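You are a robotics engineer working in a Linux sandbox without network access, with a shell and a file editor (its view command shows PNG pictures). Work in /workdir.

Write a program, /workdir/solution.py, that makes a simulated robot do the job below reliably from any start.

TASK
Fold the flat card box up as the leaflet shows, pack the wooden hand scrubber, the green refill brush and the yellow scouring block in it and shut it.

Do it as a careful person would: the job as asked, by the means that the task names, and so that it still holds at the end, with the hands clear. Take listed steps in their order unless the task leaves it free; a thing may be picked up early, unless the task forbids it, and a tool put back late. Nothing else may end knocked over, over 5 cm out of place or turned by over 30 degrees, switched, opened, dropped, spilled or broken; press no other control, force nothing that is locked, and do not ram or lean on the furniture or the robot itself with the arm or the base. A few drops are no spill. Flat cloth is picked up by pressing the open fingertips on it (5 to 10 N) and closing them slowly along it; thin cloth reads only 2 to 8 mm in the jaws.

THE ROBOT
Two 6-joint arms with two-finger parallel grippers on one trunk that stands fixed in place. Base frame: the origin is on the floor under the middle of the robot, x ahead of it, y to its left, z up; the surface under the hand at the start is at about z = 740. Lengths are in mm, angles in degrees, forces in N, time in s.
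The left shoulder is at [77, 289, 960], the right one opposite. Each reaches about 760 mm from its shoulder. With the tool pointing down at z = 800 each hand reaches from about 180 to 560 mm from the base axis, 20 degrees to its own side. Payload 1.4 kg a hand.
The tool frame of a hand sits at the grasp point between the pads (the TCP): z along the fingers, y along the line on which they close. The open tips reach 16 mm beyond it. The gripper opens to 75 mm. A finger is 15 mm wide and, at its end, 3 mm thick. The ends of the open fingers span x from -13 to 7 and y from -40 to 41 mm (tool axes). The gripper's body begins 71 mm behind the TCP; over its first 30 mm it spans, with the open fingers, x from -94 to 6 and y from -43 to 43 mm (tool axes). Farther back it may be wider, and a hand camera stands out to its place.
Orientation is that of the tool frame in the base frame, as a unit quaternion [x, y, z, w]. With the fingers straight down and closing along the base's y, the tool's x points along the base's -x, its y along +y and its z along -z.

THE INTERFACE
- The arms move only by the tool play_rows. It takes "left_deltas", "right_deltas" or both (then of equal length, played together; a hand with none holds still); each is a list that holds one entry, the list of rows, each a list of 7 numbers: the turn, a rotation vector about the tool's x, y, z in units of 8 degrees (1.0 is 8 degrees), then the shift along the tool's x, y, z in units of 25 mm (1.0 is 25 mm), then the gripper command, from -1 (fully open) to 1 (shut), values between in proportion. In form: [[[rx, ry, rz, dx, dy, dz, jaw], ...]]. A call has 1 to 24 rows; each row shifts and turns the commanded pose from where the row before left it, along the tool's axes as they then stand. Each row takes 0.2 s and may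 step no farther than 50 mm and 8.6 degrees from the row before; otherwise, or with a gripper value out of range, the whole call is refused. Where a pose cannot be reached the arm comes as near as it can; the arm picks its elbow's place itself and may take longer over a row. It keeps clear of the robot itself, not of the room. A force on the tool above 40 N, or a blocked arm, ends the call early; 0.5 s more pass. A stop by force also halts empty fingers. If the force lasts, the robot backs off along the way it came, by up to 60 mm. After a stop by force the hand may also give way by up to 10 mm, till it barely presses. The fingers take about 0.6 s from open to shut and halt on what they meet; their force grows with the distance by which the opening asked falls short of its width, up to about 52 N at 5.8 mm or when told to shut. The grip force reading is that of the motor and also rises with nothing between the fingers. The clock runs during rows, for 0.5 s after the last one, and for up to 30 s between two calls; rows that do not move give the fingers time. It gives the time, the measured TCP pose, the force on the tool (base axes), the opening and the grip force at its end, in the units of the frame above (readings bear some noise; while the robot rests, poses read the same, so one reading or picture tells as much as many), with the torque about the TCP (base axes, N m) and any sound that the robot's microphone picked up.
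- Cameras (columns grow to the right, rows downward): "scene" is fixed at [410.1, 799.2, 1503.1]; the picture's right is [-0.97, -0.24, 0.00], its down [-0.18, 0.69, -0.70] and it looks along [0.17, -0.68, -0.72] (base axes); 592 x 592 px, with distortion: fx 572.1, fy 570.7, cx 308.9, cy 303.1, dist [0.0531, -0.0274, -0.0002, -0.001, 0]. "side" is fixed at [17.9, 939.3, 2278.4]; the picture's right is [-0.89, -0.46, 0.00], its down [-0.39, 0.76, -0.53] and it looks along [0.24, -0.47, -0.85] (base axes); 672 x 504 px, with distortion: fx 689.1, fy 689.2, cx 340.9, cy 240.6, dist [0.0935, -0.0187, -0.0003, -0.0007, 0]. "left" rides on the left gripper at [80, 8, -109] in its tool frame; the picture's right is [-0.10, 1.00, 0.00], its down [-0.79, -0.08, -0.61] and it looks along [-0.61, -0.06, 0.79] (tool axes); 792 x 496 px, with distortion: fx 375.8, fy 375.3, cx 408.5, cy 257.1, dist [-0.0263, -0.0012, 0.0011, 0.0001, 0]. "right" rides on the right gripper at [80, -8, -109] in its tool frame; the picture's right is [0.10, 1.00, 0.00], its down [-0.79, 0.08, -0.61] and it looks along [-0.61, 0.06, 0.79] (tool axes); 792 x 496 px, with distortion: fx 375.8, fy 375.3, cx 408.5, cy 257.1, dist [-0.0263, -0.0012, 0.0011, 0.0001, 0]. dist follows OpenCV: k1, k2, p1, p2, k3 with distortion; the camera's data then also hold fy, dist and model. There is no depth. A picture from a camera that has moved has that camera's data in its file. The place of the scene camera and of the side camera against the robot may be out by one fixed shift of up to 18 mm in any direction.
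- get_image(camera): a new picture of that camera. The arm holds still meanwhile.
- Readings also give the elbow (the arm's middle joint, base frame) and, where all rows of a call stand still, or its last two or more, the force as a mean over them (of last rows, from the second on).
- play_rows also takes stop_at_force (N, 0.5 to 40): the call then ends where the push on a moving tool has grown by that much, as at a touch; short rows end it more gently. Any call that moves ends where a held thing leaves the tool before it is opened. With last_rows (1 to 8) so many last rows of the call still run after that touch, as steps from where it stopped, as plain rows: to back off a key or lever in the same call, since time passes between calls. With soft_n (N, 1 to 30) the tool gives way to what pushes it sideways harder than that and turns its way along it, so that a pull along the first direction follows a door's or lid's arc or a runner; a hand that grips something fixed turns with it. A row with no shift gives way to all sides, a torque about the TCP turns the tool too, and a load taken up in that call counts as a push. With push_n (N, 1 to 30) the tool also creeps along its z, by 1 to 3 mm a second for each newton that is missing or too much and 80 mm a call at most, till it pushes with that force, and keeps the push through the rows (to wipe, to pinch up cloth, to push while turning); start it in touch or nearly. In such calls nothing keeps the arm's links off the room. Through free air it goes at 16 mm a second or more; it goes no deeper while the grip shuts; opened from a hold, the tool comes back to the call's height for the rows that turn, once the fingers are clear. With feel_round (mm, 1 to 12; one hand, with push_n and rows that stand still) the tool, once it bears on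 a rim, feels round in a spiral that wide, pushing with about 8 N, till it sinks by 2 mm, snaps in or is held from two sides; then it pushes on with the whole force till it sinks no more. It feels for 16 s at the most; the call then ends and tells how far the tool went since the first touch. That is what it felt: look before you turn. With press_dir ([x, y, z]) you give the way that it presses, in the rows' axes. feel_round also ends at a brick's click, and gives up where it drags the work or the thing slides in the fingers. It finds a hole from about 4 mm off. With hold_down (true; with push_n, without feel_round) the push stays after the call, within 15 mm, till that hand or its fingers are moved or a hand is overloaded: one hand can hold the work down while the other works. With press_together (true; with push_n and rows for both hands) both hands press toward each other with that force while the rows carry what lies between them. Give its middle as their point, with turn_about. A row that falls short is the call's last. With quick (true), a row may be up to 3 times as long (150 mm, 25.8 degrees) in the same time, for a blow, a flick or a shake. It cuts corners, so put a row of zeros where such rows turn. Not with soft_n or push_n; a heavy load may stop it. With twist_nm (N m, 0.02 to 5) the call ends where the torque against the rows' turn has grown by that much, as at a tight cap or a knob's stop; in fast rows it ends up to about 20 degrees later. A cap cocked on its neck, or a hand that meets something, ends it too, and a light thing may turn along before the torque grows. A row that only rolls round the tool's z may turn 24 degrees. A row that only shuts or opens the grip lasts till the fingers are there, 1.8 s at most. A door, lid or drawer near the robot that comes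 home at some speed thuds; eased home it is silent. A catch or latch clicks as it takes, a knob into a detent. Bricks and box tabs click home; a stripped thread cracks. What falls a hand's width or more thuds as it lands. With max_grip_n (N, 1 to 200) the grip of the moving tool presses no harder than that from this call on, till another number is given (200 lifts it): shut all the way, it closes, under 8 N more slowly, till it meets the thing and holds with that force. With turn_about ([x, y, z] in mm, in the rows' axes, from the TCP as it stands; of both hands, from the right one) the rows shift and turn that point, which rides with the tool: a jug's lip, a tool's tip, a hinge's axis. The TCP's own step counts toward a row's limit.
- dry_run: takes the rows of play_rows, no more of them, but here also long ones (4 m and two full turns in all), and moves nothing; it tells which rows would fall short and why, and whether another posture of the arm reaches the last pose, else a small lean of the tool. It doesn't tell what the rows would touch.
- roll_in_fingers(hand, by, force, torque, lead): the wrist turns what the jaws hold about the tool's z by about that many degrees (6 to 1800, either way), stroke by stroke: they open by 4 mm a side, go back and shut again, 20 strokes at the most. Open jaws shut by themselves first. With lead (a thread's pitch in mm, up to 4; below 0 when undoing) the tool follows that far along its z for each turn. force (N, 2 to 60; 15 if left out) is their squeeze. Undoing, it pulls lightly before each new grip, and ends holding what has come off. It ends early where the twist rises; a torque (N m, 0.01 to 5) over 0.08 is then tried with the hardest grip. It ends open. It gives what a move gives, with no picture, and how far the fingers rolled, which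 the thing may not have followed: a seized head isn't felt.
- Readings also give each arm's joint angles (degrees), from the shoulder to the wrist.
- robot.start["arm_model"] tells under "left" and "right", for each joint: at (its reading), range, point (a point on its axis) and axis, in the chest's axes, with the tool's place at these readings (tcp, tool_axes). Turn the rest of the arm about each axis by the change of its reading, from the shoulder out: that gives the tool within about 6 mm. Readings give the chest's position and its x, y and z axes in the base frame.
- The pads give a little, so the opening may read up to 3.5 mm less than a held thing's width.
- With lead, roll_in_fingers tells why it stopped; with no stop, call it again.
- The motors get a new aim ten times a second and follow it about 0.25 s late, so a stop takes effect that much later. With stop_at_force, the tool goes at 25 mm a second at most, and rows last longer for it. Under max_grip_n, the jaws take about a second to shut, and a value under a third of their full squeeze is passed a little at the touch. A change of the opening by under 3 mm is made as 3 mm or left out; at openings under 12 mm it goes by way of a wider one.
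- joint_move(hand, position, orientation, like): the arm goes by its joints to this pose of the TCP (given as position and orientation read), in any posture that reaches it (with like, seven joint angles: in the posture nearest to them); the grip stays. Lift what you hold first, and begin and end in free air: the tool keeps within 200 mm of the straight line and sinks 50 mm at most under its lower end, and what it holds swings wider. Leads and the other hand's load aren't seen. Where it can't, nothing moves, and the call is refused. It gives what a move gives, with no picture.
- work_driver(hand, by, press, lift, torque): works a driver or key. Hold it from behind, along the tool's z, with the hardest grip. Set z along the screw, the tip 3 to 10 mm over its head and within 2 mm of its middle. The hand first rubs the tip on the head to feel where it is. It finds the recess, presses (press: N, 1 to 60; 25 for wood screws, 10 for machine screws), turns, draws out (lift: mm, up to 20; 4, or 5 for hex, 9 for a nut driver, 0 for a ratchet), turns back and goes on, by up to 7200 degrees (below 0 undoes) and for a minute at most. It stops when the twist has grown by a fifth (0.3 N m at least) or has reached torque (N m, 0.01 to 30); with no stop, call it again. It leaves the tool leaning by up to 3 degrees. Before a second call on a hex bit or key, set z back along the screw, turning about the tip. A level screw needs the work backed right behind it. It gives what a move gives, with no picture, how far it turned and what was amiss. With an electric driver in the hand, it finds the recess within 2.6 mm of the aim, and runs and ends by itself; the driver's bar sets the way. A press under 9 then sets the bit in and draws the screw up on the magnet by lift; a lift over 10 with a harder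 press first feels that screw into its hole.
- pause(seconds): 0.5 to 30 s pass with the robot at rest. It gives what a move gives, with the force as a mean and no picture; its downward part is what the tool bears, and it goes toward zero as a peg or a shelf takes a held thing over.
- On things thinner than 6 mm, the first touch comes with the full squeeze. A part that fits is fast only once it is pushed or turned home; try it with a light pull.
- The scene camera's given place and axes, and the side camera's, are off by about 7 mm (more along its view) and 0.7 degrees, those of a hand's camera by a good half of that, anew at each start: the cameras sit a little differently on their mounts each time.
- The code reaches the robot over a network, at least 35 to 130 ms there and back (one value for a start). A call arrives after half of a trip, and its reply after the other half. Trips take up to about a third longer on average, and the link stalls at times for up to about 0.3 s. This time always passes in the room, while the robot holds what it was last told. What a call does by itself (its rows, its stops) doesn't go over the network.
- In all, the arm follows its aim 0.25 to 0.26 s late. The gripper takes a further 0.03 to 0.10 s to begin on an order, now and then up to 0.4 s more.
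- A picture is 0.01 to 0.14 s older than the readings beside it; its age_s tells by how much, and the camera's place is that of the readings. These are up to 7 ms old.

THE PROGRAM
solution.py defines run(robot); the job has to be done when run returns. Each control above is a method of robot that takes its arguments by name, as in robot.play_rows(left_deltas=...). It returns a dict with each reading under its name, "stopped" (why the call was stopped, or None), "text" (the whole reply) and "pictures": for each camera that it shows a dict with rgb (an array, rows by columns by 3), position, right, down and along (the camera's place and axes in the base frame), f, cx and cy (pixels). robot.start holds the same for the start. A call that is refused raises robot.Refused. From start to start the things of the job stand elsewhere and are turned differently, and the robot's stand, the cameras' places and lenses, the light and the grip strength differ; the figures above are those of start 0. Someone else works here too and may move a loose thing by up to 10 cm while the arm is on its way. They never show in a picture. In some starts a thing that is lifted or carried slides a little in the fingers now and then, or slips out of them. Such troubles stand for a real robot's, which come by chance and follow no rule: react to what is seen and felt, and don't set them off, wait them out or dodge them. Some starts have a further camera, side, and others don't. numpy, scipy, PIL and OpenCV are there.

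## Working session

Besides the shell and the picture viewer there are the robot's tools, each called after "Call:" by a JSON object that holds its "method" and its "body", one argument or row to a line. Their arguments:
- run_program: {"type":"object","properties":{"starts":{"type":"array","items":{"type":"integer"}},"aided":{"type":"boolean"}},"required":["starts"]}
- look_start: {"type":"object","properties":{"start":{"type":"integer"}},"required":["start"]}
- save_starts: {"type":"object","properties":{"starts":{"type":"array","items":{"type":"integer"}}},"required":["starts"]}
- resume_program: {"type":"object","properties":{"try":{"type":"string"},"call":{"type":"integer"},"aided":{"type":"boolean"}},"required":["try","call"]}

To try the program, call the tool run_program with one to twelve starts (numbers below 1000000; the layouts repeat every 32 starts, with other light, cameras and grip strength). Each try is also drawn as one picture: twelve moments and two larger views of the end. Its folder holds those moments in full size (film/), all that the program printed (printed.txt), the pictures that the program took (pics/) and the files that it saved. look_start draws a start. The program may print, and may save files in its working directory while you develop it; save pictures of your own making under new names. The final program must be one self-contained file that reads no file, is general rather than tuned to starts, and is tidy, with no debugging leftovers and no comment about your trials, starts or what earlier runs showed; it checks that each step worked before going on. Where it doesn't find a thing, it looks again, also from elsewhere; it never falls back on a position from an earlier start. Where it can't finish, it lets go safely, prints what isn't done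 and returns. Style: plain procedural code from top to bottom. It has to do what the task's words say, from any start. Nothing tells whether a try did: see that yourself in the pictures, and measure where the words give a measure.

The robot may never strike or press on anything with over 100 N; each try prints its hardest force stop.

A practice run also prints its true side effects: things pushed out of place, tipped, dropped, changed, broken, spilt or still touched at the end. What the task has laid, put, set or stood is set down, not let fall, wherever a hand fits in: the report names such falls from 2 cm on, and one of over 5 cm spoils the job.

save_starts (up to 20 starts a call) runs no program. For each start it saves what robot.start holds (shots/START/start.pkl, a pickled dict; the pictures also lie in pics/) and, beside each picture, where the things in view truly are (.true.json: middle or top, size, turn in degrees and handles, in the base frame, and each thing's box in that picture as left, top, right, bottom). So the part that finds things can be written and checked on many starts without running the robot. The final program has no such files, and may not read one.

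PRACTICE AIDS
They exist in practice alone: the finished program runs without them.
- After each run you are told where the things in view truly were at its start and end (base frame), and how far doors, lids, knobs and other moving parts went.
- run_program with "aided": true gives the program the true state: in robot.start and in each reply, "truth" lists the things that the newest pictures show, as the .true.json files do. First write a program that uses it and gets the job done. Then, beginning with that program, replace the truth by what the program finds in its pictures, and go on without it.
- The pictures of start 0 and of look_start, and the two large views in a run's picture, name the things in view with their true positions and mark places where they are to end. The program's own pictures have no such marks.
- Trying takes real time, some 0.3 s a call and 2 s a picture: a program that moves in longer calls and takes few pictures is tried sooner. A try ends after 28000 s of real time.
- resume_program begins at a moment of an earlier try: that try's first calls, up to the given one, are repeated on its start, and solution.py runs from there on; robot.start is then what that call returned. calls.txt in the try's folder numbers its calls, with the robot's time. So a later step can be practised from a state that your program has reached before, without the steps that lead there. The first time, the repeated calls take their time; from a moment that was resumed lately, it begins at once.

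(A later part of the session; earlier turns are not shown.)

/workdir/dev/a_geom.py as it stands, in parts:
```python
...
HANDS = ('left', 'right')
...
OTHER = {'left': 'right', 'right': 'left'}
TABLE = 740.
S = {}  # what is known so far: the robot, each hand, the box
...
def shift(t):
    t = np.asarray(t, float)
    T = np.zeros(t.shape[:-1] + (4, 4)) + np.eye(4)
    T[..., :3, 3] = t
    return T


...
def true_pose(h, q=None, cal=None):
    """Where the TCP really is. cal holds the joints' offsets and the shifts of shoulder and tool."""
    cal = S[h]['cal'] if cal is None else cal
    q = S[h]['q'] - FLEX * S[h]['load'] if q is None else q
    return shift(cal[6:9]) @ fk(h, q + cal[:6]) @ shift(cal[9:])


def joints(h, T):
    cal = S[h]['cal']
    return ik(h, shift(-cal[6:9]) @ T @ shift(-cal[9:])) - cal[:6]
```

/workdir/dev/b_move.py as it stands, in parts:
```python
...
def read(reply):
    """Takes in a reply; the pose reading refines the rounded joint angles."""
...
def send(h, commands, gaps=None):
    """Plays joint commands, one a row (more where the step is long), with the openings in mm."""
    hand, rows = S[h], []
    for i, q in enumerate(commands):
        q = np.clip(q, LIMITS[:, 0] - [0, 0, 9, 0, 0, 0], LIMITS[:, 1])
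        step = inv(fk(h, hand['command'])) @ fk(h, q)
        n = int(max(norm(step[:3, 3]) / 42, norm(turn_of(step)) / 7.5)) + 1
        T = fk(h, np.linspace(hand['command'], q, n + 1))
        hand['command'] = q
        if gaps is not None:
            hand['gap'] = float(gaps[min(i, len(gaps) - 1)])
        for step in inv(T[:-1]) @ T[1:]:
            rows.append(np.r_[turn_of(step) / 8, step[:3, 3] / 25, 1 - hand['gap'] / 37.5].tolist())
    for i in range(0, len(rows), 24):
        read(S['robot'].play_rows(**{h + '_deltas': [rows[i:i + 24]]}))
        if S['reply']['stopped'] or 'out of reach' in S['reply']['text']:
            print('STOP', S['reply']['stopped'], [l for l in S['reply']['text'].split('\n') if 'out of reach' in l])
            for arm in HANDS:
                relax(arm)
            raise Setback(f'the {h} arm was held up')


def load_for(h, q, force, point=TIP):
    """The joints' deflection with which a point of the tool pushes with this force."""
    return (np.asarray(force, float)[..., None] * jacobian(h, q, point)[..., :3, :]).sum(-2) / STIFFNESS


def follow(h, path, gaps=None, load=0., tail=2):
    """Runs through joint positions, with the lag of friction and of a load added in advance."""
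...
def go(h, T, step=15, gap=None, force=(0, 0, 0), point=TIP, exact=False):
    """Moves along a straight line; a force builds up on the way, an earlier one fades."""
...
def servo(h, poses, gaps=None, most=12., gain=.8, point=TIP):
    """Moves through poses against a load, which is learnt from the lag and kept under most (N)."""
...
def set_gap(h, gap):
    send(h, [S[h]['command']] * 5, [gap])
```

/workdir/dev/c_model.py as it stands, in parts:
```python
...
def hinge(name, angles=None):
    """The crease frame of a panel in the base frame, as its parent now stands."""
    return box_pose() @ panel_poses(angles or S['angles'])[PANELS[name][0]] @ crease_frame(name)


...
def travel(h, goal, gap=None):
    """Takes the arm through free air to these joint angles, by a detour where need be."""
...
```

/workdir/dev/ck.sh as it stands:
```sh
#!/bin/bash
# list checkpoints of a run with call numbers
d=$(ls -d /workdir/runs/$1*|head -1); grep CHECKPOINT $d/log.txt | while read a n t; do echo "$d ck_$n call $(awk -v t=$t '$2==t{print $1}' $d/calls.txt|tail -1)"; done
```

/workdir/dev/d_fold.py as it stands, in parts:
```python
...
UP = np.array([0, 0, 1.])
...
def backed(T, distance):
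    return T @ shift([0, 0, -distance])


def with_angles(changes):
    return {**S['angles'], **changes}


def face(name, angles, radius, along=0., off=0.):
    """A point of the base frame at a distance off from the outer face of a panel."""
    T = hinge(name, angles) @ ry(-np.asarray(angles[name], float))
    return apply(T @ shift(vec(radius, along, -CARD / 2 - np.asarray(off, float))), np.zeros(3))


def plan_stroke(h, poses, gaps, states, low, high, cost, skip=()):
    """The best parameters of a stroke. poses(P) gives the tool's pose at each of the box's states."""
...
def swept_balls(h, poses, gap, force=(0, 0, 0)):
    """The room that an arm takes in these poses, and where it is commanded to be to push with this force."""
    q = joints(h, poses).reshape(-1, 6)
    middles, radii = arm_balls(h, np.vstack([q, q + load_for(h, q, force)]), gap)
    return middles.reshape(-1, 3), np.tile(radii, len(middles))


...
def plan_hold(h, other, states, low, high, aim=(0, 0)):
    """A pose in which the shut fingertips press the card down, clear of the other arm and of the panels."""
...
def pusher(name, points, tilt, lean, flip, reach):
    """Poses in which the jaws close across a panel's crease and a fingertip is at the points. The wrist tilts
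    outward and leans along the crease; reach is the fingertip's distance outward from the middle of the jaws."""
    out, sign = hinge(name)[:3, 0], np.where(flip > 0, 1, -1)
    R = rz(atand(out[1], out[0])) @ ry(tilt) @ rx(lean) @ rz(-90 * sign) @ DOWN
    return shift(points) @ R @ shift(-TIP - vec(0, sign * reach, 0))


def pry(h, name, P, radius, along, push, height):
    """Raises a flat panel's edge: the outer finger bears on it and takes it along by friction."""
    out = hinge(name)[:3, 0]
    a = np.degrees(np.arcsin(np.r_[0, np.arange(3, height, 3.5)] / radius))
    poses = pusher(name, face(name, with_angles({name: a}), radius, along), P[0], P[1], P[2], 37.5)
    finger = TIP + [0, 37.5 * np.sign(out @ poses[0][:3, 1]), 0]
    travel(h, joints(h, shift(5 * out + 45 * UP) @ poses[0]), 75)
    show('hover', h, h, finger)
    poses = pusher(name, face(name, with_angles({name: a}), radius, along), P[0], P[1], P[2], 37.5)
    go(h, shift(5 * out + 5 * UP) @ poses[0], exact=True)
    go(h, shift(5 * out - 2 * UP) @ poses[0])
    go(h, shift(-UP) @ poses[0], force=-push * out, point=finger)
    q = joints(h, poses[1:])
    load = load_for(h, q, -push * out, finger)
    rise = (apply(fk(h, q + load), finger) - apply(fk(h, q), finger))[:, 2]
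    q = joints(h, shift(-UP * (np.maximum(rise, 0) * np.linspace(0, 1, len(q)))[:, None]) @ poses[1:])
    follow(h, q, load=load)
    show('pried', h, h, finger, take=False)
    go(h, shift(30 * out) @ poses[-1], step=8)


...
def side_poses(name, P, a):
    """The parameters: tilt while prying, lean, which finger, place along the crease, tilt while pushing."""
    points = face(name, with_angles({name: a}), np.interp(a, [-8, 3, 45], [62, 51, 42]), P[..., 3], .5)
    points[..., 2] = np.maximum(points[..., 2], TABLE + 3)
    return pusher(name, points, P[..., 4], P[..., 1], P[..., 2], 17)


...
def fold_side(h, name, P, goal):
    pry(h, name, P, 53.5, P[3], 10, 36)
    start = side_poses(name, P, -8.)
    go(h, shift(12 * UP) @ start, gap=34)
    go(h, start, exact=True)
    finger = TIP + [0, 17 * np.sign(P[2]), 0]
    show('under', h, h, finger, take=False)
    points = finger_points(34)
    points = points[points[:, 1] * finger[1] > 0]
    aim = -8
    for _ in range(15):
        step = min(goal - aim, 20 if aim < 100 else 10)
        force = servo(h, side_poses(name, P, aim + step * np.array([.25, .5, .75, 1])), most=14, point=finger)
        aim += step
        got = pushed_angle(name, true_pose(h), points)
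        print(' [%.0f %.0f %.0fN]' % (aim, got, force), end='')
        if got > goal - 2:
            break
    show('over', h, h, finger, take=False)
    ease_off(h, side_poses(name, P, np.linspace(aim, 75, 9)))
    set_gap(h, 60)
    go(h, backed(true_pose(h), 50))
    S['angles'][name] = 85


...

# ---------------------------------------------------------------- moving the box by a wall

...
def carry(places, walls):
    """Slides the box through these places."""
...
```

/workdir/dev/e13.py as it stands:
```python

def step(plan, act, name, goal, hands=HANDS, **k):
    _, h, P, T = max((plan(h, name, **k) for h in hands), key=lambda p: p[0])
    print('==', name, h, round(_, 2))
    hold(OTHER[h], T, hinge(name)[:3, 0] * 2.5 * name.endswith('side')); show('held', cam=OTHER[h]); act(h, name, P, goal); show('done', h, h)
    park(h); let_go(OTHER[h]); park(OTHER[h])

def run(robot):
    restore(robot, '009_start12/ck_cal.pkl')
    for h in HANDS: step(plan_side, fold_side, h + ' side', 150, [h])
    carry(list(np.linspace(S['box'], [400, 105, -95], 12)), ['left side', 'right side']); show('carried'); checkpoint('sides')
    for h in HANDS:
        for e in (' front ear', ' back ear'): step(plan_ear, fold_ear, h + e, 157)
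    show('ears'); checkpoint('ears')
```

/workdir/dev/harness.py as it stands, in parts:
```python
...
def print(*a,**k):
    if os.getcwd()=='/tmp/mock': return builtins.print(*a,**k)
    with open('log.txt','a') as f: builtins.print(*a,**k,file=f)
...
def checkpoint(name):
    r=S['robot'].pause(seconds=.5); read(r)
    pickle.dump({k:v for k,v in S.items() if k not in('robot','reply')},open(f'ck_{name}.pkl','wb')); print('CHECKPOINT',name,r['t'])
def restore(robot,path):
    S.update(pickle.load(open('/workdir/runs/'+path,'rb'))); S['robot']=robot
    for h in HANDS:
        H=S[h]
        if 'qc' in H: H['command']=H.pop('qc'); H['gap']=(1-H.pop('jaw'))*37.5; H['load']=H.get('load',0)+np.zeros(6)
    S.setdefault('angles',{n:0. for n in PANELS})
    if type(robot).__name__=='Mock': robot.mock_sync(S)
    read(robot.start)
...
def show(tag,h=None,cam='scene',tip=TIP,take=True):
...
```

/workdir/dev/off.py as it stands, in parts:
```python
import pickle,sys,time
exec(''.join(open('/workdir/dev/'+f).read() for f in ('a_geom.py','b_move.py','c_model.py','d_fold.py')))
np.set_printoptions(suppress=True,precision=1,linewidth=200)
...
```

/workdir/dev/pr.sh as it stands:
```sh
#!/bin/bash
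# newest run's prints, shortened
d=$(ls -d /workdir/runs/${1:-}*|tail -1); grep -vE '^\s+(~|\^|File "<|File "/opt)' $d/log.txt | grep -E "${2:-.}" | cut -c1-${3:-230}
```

View /tmp/a.png

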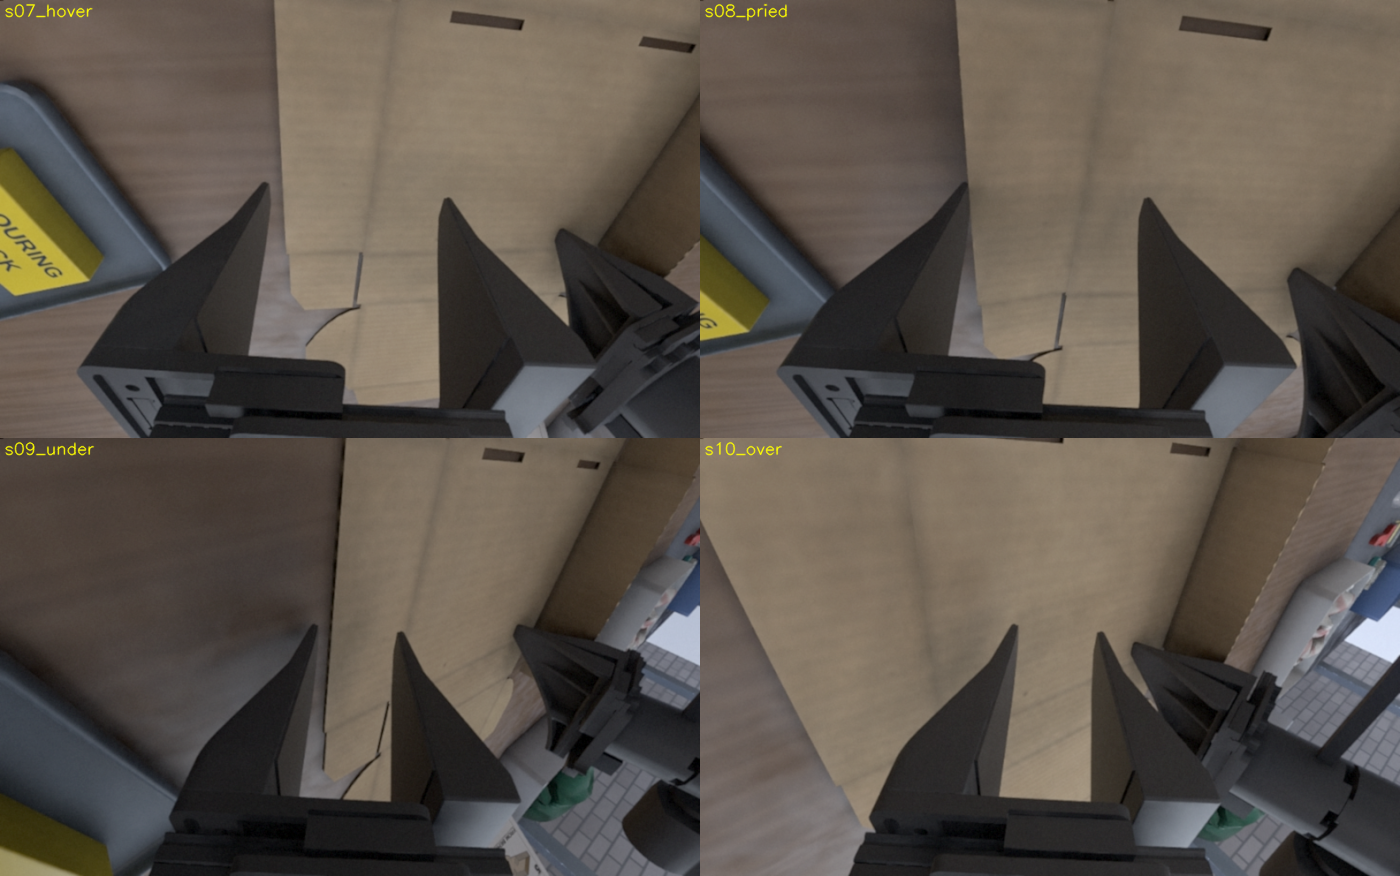

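```bash
cd /workdir/dev; python3 - <<'E'
s=open('d_fold.py').read()
a=s.index("    load = load_for(h, q, -push * out, finger)\n"); b=s.index("    show('pried'")
s=s[:a]+"    follow(h, q, load=load_for(h, q, -push * out, finger))\n"+s[b:]
open('d_fold.py','w').write(s)
E
./mk.sh a_geom.py b_move.py c_model.py d_fold.py harness.py e13.py
```

```text
(no output)
```

Call:
{"method": "resume_program", "body": {
  "try": "009_start12",
  "call": 28,
  "aided": true
}}

```text
start 12: the program ran to its end; ended at 544 s after 281 calls; force stops 0; side effects: none; picture: runs/028_start12/film.png
truly, at the start (base frame, mm): flat card box middle [370.0, 119.0, 741.0], turned -96.0 degrees; wooden hand scrubber middle [410.0, -338.0, 754.0], turned 14.0 degrees; flat card box inside top [372.0, 119.0, 743.0], turned -96.0 degrees; green refill brush middle [397.0, -254.0, 754.0], turned -170.0 degrees; yellow scouring block middle [379.0, -171.0, 754.0], turned 7.0 degrees; flat card box right front ear middle [255.0, 7.0, 741.0], turned to -0.0 degrees (shut 90.0, open 0.0); flat card box front wall middle [267.0, 130.0, 741.0], turned to -0.0 degrees (shut 90.0, open 0.0); flat card box right side middle [357.0, -3.0, 741.0], turned to 0.0 degrees (shut 90.0, open 0.0); flat card box wall top middle [237.0, 133.0, 741.0], turned to -0.0 degrees (shut 90.0, open 0.0); flat card box inner wall middle [208.0, 136.0, 741.0], turned to -0.0 degrees (shut 90.0, open 0.0); flat card box right back ear middle [459.0, -14.0, 741.0], turned to 0.0 degrees (shut 90.0, open 0.0); grey order tray middle [395.0, -254.0, 746.0], turned 10.0 degrees; flat card box left front ear middle [281.0, 252.0, 741.0], turned to -0.0 degrees (shut 90.0, open 0.0); flat card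 box back wall middle [473.0, 108.0, 741.0], turned to -0.0 degrees (shut 90.0, open 0.0); flat card box left side middle [383.0, 242.0, 741.0], turned to 0.0 degrees (shut 90.0, open 0.0); flat card box left back ear middle [485.0, 231.0, 741.0], turned to 0.0 degrees (shut 90.0, open 0.0)
truly, at the end (base frame, mm): flat card box middle [401.0, 106.0, 742.0], turned -96.0 degrees; wooden hand scrubber middle [410.0, -338.0, 754.0], turned 14.0 degrees; flat card box inside top [402.0, 105.0, 743.0], turned -96.0 degrees; green refill brush middle [397.0, -254.0, 754.0], turned -170.0 degrees; yellow scouring block middle [379.0, -171.0, 754.0], turned 7.0 degrees; grey order tray middle [395.0, -254.0, 746.0], turned 10.0 degrees; flat card box left front ear middle [333.0, 189.0, 775.0], turned to 85.0 degrees (shut 90.0, open 0.0); flat card box left side middle [411.0, 209.0, 767.0], turned to 72.7 degrees (shut 90.0, open 0.0); tea towel middle [591.0, 582.0, 760.0], its own corners [[704.0, 507.0, 769.0], [704.0, 656.0, 745.0], [490.0, 656.0, 745.0], [482.0, 511.0, 764.0]], 25% lying open; flat card box left back ear middle [481.0, 174.0, 776.0], turned to 90.0 degrees (shut 90.0, open 0.0); white towel tub middle [593.0, 580.0, 765.0], turned -90.0 degrees; flat card box wall top middle [268.0, 119.0, 742.0], turned to 0.0 degrees (shut 90.0, open 0.0); flat card box front wall middle [298.0, 116.0, 742.0], turned to 0.0 degrees (shut 90.0, open 0.0); flat card box inner wall middle [239.0, 122.0, 742.0], turned to -0.0 degrees (shut 90.0, open 0.0)
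truly, parts that move: flat card box right front ear turns from 90 (shut) to 0 (open) degrees: -0 at the start, -21.2 to 156.1 on the way, 84.1 at the end; flat card box front wall turns from 90 (shut) to 0 (open) degrees: -0 at the start, -0 to -0 on the way, 0 at the end; flat card box right side turns from 90 (shut) to 0 (open) degrees: 0 at the start, 0 to 144.2 on the way, 71.5 at the end; flat card box wall top turns from 90 (shut) to 0 (open) degrees: -0 at the start, -0 to -0 on the way, 0 at the end; flat card box inner wall turns from 90 (shut) to 0 (open) degrees: -0 at the start, -0 to -0 on the way, -0 at the end; flat card box right back ear turns from 90 (shut) to 0 (open) degrees: 0 at the start, -21.2 to 161.5 on the way, 87.2 at the end; flat card box left front ear turns from 90 (shut) to 0 (open) degrees: -0 at the start, -32.7 to 157.8 on the way, 85 at the end; flat card box back wall turns from 90 (shut) to 0 (open) degrees: -0 at the start, -0 to 0.4 on the way, 0 at the end
```

```bash
cd /workdir/dev; ./pr.sh 028 "^(==|pried|done|carr|gap|STOP|.*over box)" 400 | sed 's/\[.*\]over/over/' | cut -c1-140 | tail -n +5; ./ck.sh 028
```

```text
done box [370, 120, 741] -96.0 t0 LS=88 LF=-14 LB=-14 tip [-129.    -2.3   91.6] F [-0.  -0.8 -3.1]
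== right side right -0.41
hover box [371, 120, 741] -96.0 t0 LS=88 LF=-14 LB=-14 tip [153.1  -3.2  42.6] F [ 4.  -2.9  1.1]
pried box [372, 121, 741] -96.0 t0 LS=88 RS=44 LF=-14 LB=-14 tip [135.3  -0.   36.9] F [10.1 -1.   1.5]
 over box [372, 120, 741] -96.0 t0 LS=88 RS=144 LF=-14 RF=-21 LB=-14 RB=-21 tip [58.9 -1.7 26.7] F [ 4.1 -0.2 10.1]
done box [372, 120, 741] -96.0 t0 LS=88 RS=85 LF=-14 RF=-7 LB=-14 RB=-7 MOVED tip [129.3  -2.5  87.2] F [-3.1  3.6 -1.4]
carry left left side [-0. -0.  1.] -0.0
gap 2.0
carried box [400, 106, 742] -95.0 t0 LS=87 LF=-14 LB=-14
== left front ear left -0.56
over box [400, 106, 741] -95.0 t0 LS=77 RS=85 LF=158 RF=-7 LB=-14 RB=-7 tip [-72.7 -29.7   9. ] F [-0.7 -1.1  1.2]
done box [400, 106, 741] -95.0 t0 LS=77 RS=85 LF=85 RF=-7 LB=-14 RB=-7 tip [ -70.8 -121.5   68.8] F [ 1.   0.1 -2.5]
== left back ear left -0.35
over box [400, 106, 741] -96.0 t0 LS=73 RS=85 LF=85 RF=-7 LB=162 RB=-7 tip [-75.7  27.7   6.4] F [ 0.3 -2.  -0.5]
done box [400, 106, 741] -96.0 t0 LS=73 RS=85 LF=85 RF=-7 LB=90 RB=-7 MOVED tip [-95.2  95.4  58.4] F [ 0.2  0.1 -2.2]
== right front ear right -0.63
over box [400, 106, 741] -96.0 t0 LS=73 RS=77 LF=85 RF=156 LB=90 RB=-7 tip [ 72.5 -29.8   9.5] F [ 3.1 -2.6  1.2]
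done box [400, 106, 741] -96.0 t0 LS=73 RS=76 LF=85 RF=84 LB=90 RB=-7 tip [  92.1 -104.3   56.4] F [-3.4  1.6 -1.9]
== right back ear right -0.33
over box [401, 106, 741] -96.0 t0 LS=73 RS=71 LF=85 RF=84 LB=90 RB=155 tip [73.7 34.  10.3] F [ 0.7 -0.2 -1.1]
done box [401, 106, 741] -96.0 t0 LS=73 RS=72 LF=85 RF=84 LB=90 RB=87 tip [ 92.2 103.3  55.1] F [-4.9  6.  -1.1]
/workdir/runs/028_start12 ck_sides call 169
/workdir/runs/028_start12 ck_ears call 309
```

```bash
cd /workdir/dev
python3 - <<'E'
s=open('d_fold.py').read()
s=s.replace("""    pry(h, name, P, 53.5, P[3], 10, 36)
    start = side_poses(name, P, -8.)
    go(h, shift(12 * UP) @ start, gap=34)
    go(h, start, exact=True)
""","""    if S['angles'][name] < 15:
        pry(h, name, P, 53.5, P[3], 10, 36)
        aim = -8.
        go(h, shift(12 * UP) @ side_poses(name, P, aim), gap=34)
    else:
        aim = S['angles'][name] - 22
        travel(h, joints(h, backed(side_poses(name, P, aim), 50)), 34)
    go(h, side_poses(name, P, aim), exact=True)
""").replace("    aim = -8\n    for _ in range(15):","    for _ in range(15):")
s=s.replace("np.linspace(aim, 75, 9)","np.linspace(aim, 70, 9)")
s=s.replace("# ---------------------------------------------------------------- moving the box by a wall",'''# ---------------------------------------------------------------- the front wall

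ROLL = np.array([  # front wall, both creases of its top, fingertip from the inner wall's crease, tilt, opening
    (-3, 0, 59, 38, 0), (1, 0, 46, 38, 0), (20, 8, 40, 38, 0), (45, 16, 36, 35, 0), (70, 26, 34, 33, 24),
    (88, 34, 33, 35, 55), (90, 60, 30, 42, 51), (90, 80, 30, 36, 46), (90, 100, 30, 25, 42), (90, 130, 30, 10, 34),
    (90, 160, 30, 0, 22), (90, 180, 33, 0, 14)], float)
FRONT = ('front wall', 'wall top', 'inner wall')


def roll_state(k):
    wall, top, radius, tilt, gap = [np.interp(k, np.arange(len(ROLL)), column) for column in ROLL.T]
    return with_angles(dict(zip(FRONT, (wall, top / 2, top / 2)))), radius, tilt, gap


def roll_poses(P, k):
    """The inner finger pushes the inner wall up and over, while the outer one comes to back the front wall.
    The parameters: tilt while prying, lean, which finger, place along the crease."""
    angles, radius, tilt, gap = roll_state(k)
    points = face('inner wall', angles, radius, P[..., 3], 1.5)
    points[..., 2] = np.maximum(points[..., 2], TABLE + 4)
    return pusher('front wall', points, tilt, P[..., 1], P[..., 2], -gap / 2)


def plan_front(h, name):
    k = np.array([0, 3, 5, 7, 9, 11])
    states = [S['angles']] + [roll_state(v)[0] for v in k]

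    def poses(P):
        edge = face(name, with_angles({name: [0]}), 110.7, P[..., 3])
        return np.concatenate([pusher(name, edge, P[..., 0], P[..., 1], P[..., 2], 37.5), roll_poses(P, k)], -3)

    P, value = plan_stroke(h, poses, [75, *ROLL[k, 4]], states, (6, -30, -1, -18), (16, 30, 1, 18),
                           lambda P: (((P - [8, 0, 0, 0]) / [30, 70, 99, 60])**2).sum(1), FRONT)
    work = swept_balls(h, poses(P), 50, -5 * hinge(name)[:3, 0] - 2 * UP)
    T, held = plan_hold(OTHER[h], work, states[::2], (-70, 0), (70, 55), (0, 15))
    print(name, h, P.round(), round(value, 2))
    return value + held, h, P, T


def fold_front(h, name, P, _):
    pry(h, name, P, 110.7, P[3], 10, 45)
    go(h, shift(25 * UP) @ roll_poses(P, 0), gap=0)
    go(h, roll_poses(P, 0), exact=True)
    show('under', h, h, take=False)
    for k in range(len(ROLL) - 1):
        steps = k + np.array([.25, .5, .75, 1])
        force = servo(h, roll_poses(P, steps), roll_state(steps)[3], most=9)
        show('k%d %.0fN gap %.0f' % (k + 1, force, S['reply'][h + '_finger_gap']), h, h, take=False)
    follow(h, joints(h, roll_poses(P, [len(ROLL) - 1])))
    set_gap(h, 5)
    print(S['reply']['text'])
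    show('squeezed', h, h, take=False)
    set_gap(h, 30)
    go(h, backed(true_pose(h), 60))


# ---------------------------------------------------------------- moving the box by a wall''')
open('d_fold.py','w').write(s)
s=open('b_move.py').read()
s=s.replace("""        if S['reply']['stopped'] or""","""        if 'click' in S['reply']['text'] or 'heard' in S['reply']['text']:
            print('SOUND', [l for l in S['reply']['text'].split('\\n') if 'click' in l or 'heard' in l])
        if S['reply']['stopped'] or""")
open('b_move.py','w').write(s)
s=open('e13.py').read()
open('ex.py','w').write(s[:s.index('def run')].replace("name.endswith('side')","(name.endswith('side') or name == 'front wall')"))
E
cat > e14.py <<'E'

def run(robot):
    restore(robot, '028_start12/ck_ears.pkl')
    for h in HANDS: step(plan_side, fold_side, h + ' side', 93, [h])
    carry(list(np.linspace(S['box'], [430, 110, -50], 14)), ['left side', 'right side']); show('carried'); checkpoint('turned')
    step(plan_front, fold_front, 'front wall', 0)
    show('front'); checkpoint('front')
E
cat > b.sh <<'E'
#!/bin/bash
./mk.sh a_geom.py b_move.py c_model.py d_fold.py harness.py ex.py $1
E
chmod +x b.sh; ./b.sh e14.py; python3 mock.py 12 | grep -vE "^(k|held|felt|done|\w+:)" | cut -c1-120 | head -40
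```

```text
hold right [ 21. -22.  76.  46.   5.] -0.28
left side left [ 8. -0.  0.  1. 38.] -0.0
== left side left -0.28
under box [370, 119, 741] -96.0 t0  tip [-124.6   -0.7   32.7] F [ 0.1  0.2 -0.4]
 [71 70 0N] [91 90 0N] [93 92 0N]over box [370, 119, 741] -96.0 t0  tip [-96.3  -0.7  43.5] F [ 0.1  0.2 -0.4]
hold left [ -7. -20. 102. -60. -16.] -0.4
right side right [ 8.  0. -1. -1. 38.] -0.0
== right side right -0.4
under box [370, 119, 741] -96.0 t0  tip [125.3  -0.5  32.1] F [ 0.3 -0.5 -0.2]
 [70 70 1N] [90 89 0N] [93 92 0N]over box [370, 119, 741] -96.0 t0  tip [96.3 -0.5 43.6] F [ 0.3 -0.5 -0.2]
carry left left side [-0. -0.  1.] -0.0
gap 0.0
carried box [370, 119, 741] -96.0 t0 
CHECKPOINT turned 0.0
hold right [ -12.  -35. -180.    6.    3.] -3.71
front wall left [ 9. -4. -1. 18.] -3.68
hold left [-29.  16.  56.  25.  55.] -0.37
front wall right [ 10. -30.   0.  11.] -0.44
== front wall right -0.82
hover box [370, 119, 741] -96.0 t0  tip [  11.1 -192.3   45. ] F [-0.2 -0.5 -0.2]
pried box [370, 119, 741] -96.0 t0  tip [ 12.2 -89.3  76.6] F [-0.2 -0.5 -0.2]
under box [370, 119, 741] -96.0 t0  tip [  11.2 -196.3    3.5] F [-0.2 -0.5 -0.2]
left_joint angles: [45.6, 19.5, 0.0, 87.7, 72.4, 90.5, 44.9]
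right_joint angles: [27.3, 9.4, 0.0, 90.4, 80.0, 89.4, 26.9]
chest position: [0.1, 0.0, 960.0]
chest axes: [[1.0, 0.0, 0.0], [0.0, 1.0, 0.0], [0.0, 0.0, 1.0]]
squeezed box [370, 119, 741] -96.0 t0  tip [ 11.4 -73.8  21.7] F [-0.2 -0.5 -0.2]
front box [370, 119, 741] -96.0 t0 
CHECKPOINT front 0.0
calls 100 rows 782
```

```bash
cd /workdir; ls dev runs
```

```text
dev:
a_geom.py
an4.py
an5.py
an6.py
an7.py
an8.py
arm.py
b.sh
b_move.py
blank0.py
body0.py
c_model.py
cal.py
ck.sh
d_fold.py
d_fold_old.py
e10.py
e11.py
e12.py
e13.py
e14.py
e2.py
e3.py
e4.py
e5.py
e6.py
e7.py
e8.py
e9.py
ex.py
fing0.py
harness.py
kin0.py
mk.sh
mock.py
mockfix.py
off.py
plot.py
pr.sh
sheet.py
top.py
vis.py
vlib.py

runs:
003_start1
004_start1
004_start2
005_start1
006_start1
007_start1
008_start12
009_start12
010_start12
011_start12
012_start12
013_start12
014_start12
015_start12
016_start12
017_start12
018_start12
019_start12
020_start12
021_start12
022_start12
023_start12
024_start12
025_start12
026_start12
027_start12
028_start12
```

```bash
cd /workdir/dev; cat a_geom.py b_move.py
```

```text
import cv2
import numpy as np
from scipy.ndimage import map_coordinates
from scipy.optimize import least_squares
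from scipy.spatial.transform import Rotation

HANDS = ('left', 'right')
SIDE = {'left': 1, 'right': -1}
OTHER = {'left': 'right', 'right': 'left'}
TABLE = 740.
S = {}  # what is known so far: the robot, each hand, the box


class Setback(Exception):
    """A step did not work."""


# ---------------------------------------------------------------- poses (4 x 4, any batch shape)

def vec(*parts):
    return np.stack(np.broadcast_arrays(*[np.asarray(p, float) for p in parts]), -1)


def shift(t):
    t = np.asarray(t, float)
    T = np.zeros(t.shape[:-1] + (4, 4)) + np.eye(4)
    T[..., :3, 3] = t
    return T


def turn(v):
    """Rotation by a rotation vector in degrees."""
    v = np.radians(v)
    T = shift(0 * v)
    T[..., :3, :3] = Rotation.from_rotvec(v.reshape(-1, 3)).as_matrix().reshape(v.shape + (3,))
    return T


def turn_of(T):
    return np.degrees(Rotation.from_matrix(T[:3, :3]).as_rotvec())


def axis_turn(i, j, angle):
    a = np.radians(angle)
    T = np.zeros(np.shape(a) + (4, 4)) + np.eye(4)
    T[..., i, i] = T[..., j, j] = np.cos(a)
    T[..., j, i] = np.sin(a)
    T[..., i, j] = -np.sin(a)
    return T


def rx(angle):
    return axis_turn(1, 2, angle)


def ry(angle):
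    return axis_turn(2, 0, angle)


def rz(angle):
    return axis_turn(0, 1, angle)


def inv(T):
    return np.linalg.inv(T)


def apply(T, X):
    """Carries the points X (n x 3, or one) by T."""
    X = np.asarray(X, float)
    t = T[..., :3, 3] if X.ndim == 1 else T[..., None, :3, 3]
    return X @ np.swapaxes(T[..., :3, :3], -1, -2) + t


def between(A, B, t):
    t = np.asarray(t, float)[..., None]
    return shift(t * (B - A)[:3, 3]) @ A @ turn(t * turn_of(inv(A) @ B))


def nudge(x, about):
    return shift(x[:3] + about) @ turn(x[3:6]) @ shift(-about)


def norm(v):
    return np.linalg.norm(v, axis=-1)


def cosd(a):
    return np.cos(np.radians(a))


def sind(a):
    return np.sin(np.radians(a))


def atand(y, x):
    return np.degrees(np.arctan2(y, x))


def wrap(a):
    return (a + 180) % 360 - 180


DOWN = ry(180)


# ---------------------------------------------------------------- the arm

LIMITS = np.array([[-148, 173], [-88, 118], [25, 175], [-88, 88], [2, 178], [-118, 118]], float)
UPPER, FORE, WRIST, TOOL = 264., np.array([245., 0, 60]), 74., np.array([44., 0, 166.25])
FRICTION = np.array([.42, 1.3, .9, .85, .85, .65])  # degrees of lag at which a joint starts to move
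STIFFNESS = np.radians([80, 80, 80, 10, 10, 10]) * 1000  # N mm a degree
FLEX = .1  # share of a load's deflection that the links add to the motors'
TIP = np.array([1.3, 0, 15.5])  # between the fingertips, tool frame


def shoulder(h):
    return np.array([60., 300 * SIDE[h], 960])


def links(h, q):
    """Frames of the six joints and of the TCP."""
    s, q = SIDE[h], np.moveaxis(np.asarray(q, float), -1, 0)
    F = [shift(shoulder(h)) @ rz(-s * q[0])]
    F.append(F[-1] @ shift([20, 0, 0]) @ ry(q[1]))
    F.append(F[-1] @ shift([0, 0, UPPER]) @ ry(q[2] - 90))
    F.append(F[-1] @ shift(FORE) @ ry(q[3] - 90))
    F.append(F[-1] @ shift([0, 0, -WRIST]) @ rx(s * (q[4] - 90)))
    F.append(F[-1] @ rz(s * q[5]))
    return F + [F[-1] @ DOWN @ shift(TOOL)]


def fk(h, q):
    return links(h, q)[6]


def jacobian(h, q, point):
    """Shift (mm) and turn of a point of the tool for each radian of each joint."""
    F, s = links(h, q), SIDE[h]
    axes = [f[..., :3, i] * k for f, i, k in zip(F, (2, 1, 1, 1, 0, 2), (-s, 1, 1, 1, s, s))]
    shifts = [np.cross(axis, apply(F[6], point) - f[..., :3, 3]) for f, axis in zip(F, axes)]
    return np.concatenate([np.stack(shifts, -1), np.stack(axes, -1)], -2)


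def ik(h, T):
    s, w = SIDE[h], apply(T, -TOOL) - shoulder(h)
    heading = atand(w[..., 1], w[..., 0])
    L = rz(-heading) @ T
    roll = np.degrees(np.arcsin(np.clip(L[..., 1, 2], -1, 1)))
    pitch = atand(-L[..., 0, 2], -L[..., 2, 2])
    out = norm(w[..., :2]) - 20 + WRIST * sind(pitch)
    up = w[..., 2] + WRIST * cosd(pitch)
    d, fore = np.hypot(out, up), norm(FORE)
    q2 = atand(out, up) - np.degrees(np.arccos(np.clip((UPPER**2 + d * d - fore**2) / (2 * UPPER * d), -1, 1)))
    elbow = np.degrees(np.arccos(np.clip((UPPER**2 + fore**2 - d * d) / (2 * UPPER * fore), -1, 1)))
    q3 = 180 + atand(FORE[2], FORE[0]) - elbow - np.maximum(d - UPPER - fore, 0)
    M = rx(-roll) @ ry(-pitch) @ L @ DOWN
    return vec(-s * heading, q2, q3, pitch + 180 - q2 - q3, 90 + s * roll, s * atand(M[..., 1, 0], M[..., 0, 0]))


def margin(q):
    return np.minimum(q - LIMITS[:, 0], LIMITS[:, 1] - q).min(-1)


def true_pose(h, q=None, cal=None):
    """Where the TCP really is. cal holds the joints' offsets and the shifts of shoulder and tool."""
    cal = S[h]['cal'] if cal is None else cal
    q = S[h]['q'] - FLEX * S[h]['load'] if q is None else q
    return shift(cal[6:9]) @ fk(h, q + cal[:6]) @ shift(cal[9:])


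def joints(h, T):
    cal = S[h]['cal']
    return ik(h, shift(-cal[6:9]) @ T @ shift(-cal[9:])) - cal[:6]


# ---------------------------------------------------------------- moving

def read_pose(h):
    T = shift(S['reply'][h + '_position'])
    T[:3, :3] = Rotation.from_quat(S['reply'][h + '_orientation']).as_matrix()
    return T


def read(reply):
    """Takes in a reply; the pose reading refines the rounded joint angles."""
    S['reply'] = reply
    for h in HANDS:
        q = np.delete(reply[h + '_joint angles'], 2)
        T, T0 = read_pose(h), fk(h, q)
        miss = np.r_[(T - T0)[:3, 3], np.radians(turn_of(T @ inv(T0)))]
        weight = np.repeat([10, 1000], 3)
        A = np.vstack([np.radians(jacobian(h, q, np.zeros(3))) * weight[:, None], np.eye(6) * 30])
        S[h]['q'] = q + np.linalg.lstsq(A, np.r_[miss * weight, np.zeros(6)], rcond=None)[0]


def relax(h):
    """Commands the pose in which the arm stands: after a stop its last command is unknown."""
    hand, reply = S[h], S['reply']
    hand['command'], hand['load'] = hand['q'].copy(), np.zeros(6)
    try:
        read(S['robot'].joint_move(hand=h, position=list(reply[h + '_position']),
                                   orientation=list(reply[h + '_orientation']), like=list(reply[h + '_joint angles'])))
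    except S['robot'].Refused as e:
        print('REFUSED', e)


def send(h, commands, gaps=None):
    """Plays joint commands, one a row (more where the step is long), with the openings in mm."""
    hand, rows = S[h], []
    for i, q in enumerate(commands):
        q = np.clip(q, LIMITS[:, 0] - [0, 0, 9, 0, 0, 0], LIMITS[:, 1])
        step = inv(fk(h, hand['command'])) @ fk(h, q)
        n = int(max(norm(step[:3, 3]) / 42, norm(turn_of(step)) / 7.5)) + 1
        T = fk(h, np.linspace(hand['command'], q, n + 1))
        hand['command'] = q
        if gaps is not None:
            hand['gap'] = float(gaps[min(i, len(gaps) - 1)])
        for step in inv(T[:-1]) @ T[1:]:
            rows.append(np.r_[turn_of(step) / 8, step[:3, 3] / 25, 1 - hand['gap'] / 37.5].tolist())
    for i in range(0, len(rows), 24):
        read(S['robot'].play_rows(**{h + '_deltas': [rows[i:i + 24]]}))
        if 'click' in S['reply']['text'] or 'heard' in S['reply']['text']:
            print('SOUND', [l for l in S['reply']['text'].split('\n') if 'click' in l or 'heard' in l])
        if S['reply']['stopped'] or 'out of reach' in S['reply']['text']:
            print('STOP', S['reply']['stopped'], [l for l in S['reply']['text'].split('\n') if 'out of reach' in l])
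            for arm in HANDS:
                relax(arm)
            raise Setback(f'the {h} arm was held up')


def load_for(h, q, force, point=TIP):
    """The joints' deflection with which a point of the tool pushes with this force."""
    return (np.asarray(force, float)[..., None] * jacobian(h, q, point)[..., :3, :]).sum(-2) / STIFFNESS


def follow(h, path, gaps=None, load=0., tail=2):
    """Runs through joint positions, with the lag of friction and of a load added in advance."""
    hand, commands = S[h], []
    last = hand['q'] - FLEX * hand['load']
    drag = np.clip((hand['command'] - hand['q'] - hand['load']) / FRICTION, -1, 1)
    loads = np.broadcast_to(load, np.shape(path))
    for q, load in zip(path, loads):
        drag = np.clip(drag + (q - last) / .15 + (load - hand['load']) / FRICTION, -1, 1)
        commands.append(q + FRICTION * drag + (1 + FLEX) * load)
        last, hand['load'] = q, load
    send(h, commands + commands[-1:] * tail, gaps)


def settle(h, q):
    """Takes out what is left of the lag, in free air."""
    hand = S[h]
    for _ in range(4):
        if norm(apply(fk(h, q), TIP) - apply(fk(h, hand['q']), TIP)) < 1.2:
            break
        miss, lag = q - hand['q'], hand['command'] - hand['q']
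        command = np.where(lag * np.sign(miss) > .75 * FRICTION, hand['command'] + .9 * miss,
                           q + .85 * FRICTION * np.sign(miss))
        send(h, [np.where(np.abs(miss) < .08, hand['command'], command)] * 2)


def line(h, T, step=15):
    A = true_pose(h)
    n = int(max(norm((T - A)[:3, 3]) / step, norm(turn_of(inv(A) @ T)) / 6)) + 1
    return joints(h, between(A, T, np.arange(1, n + 1) / n))


def go(h, T, step=15, gap=None, force=(0, 0, 0), point=TIP, exact=False):
    """Moves along a straight line; a force builds up on the way, an earlier one fades."""
    path = line(h, T, step)
    load = np.linspace(S[h]['load'], load_for(h, path[-1], force, point), len(path) + 1)[1:]
    follow(h, path, None if gap is None else [gap], load)
    if exact:
        settle(h, path[-1])


def servo(h, poses, gaps=None, most=12., gain=.8, point=TIP):
    """Moves through poses against a load, which is learnt from the lag and kept under most (N)."""
    path = joints(h, poses).reshape(-1, 6)
    follow(h, path, gaps, S[h]['load'], tail=1)
    miss = path[-1] - (S[h]['q'] - FLEX * S[h]['load'])
    if norm(apply(fk(h, path[-1]), point) - apply(true_pose(h, cal=np.zeros(12)), point)) > 22:
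        raise Setback(f'the {h} hand met more than a crease')
    load = S[h]['load'] + gain * miss
    J = jacobian(h, path[-1], point) * np.repeat([1, 30], 3)[:, None]
    force = norm(np.linalg.lstsq(J.T, load * STIFFNESS, rcond=1e-3)[0][:3])
    S[h]['next'] = load * min(1, most / (force + 1e-6))
    follow(h, path[-1:], None, S[h]['next'], tail=1)
    return force


def set_gap(h, gap):
    send(h, [S[h]['command']] * 5, [gap])
```

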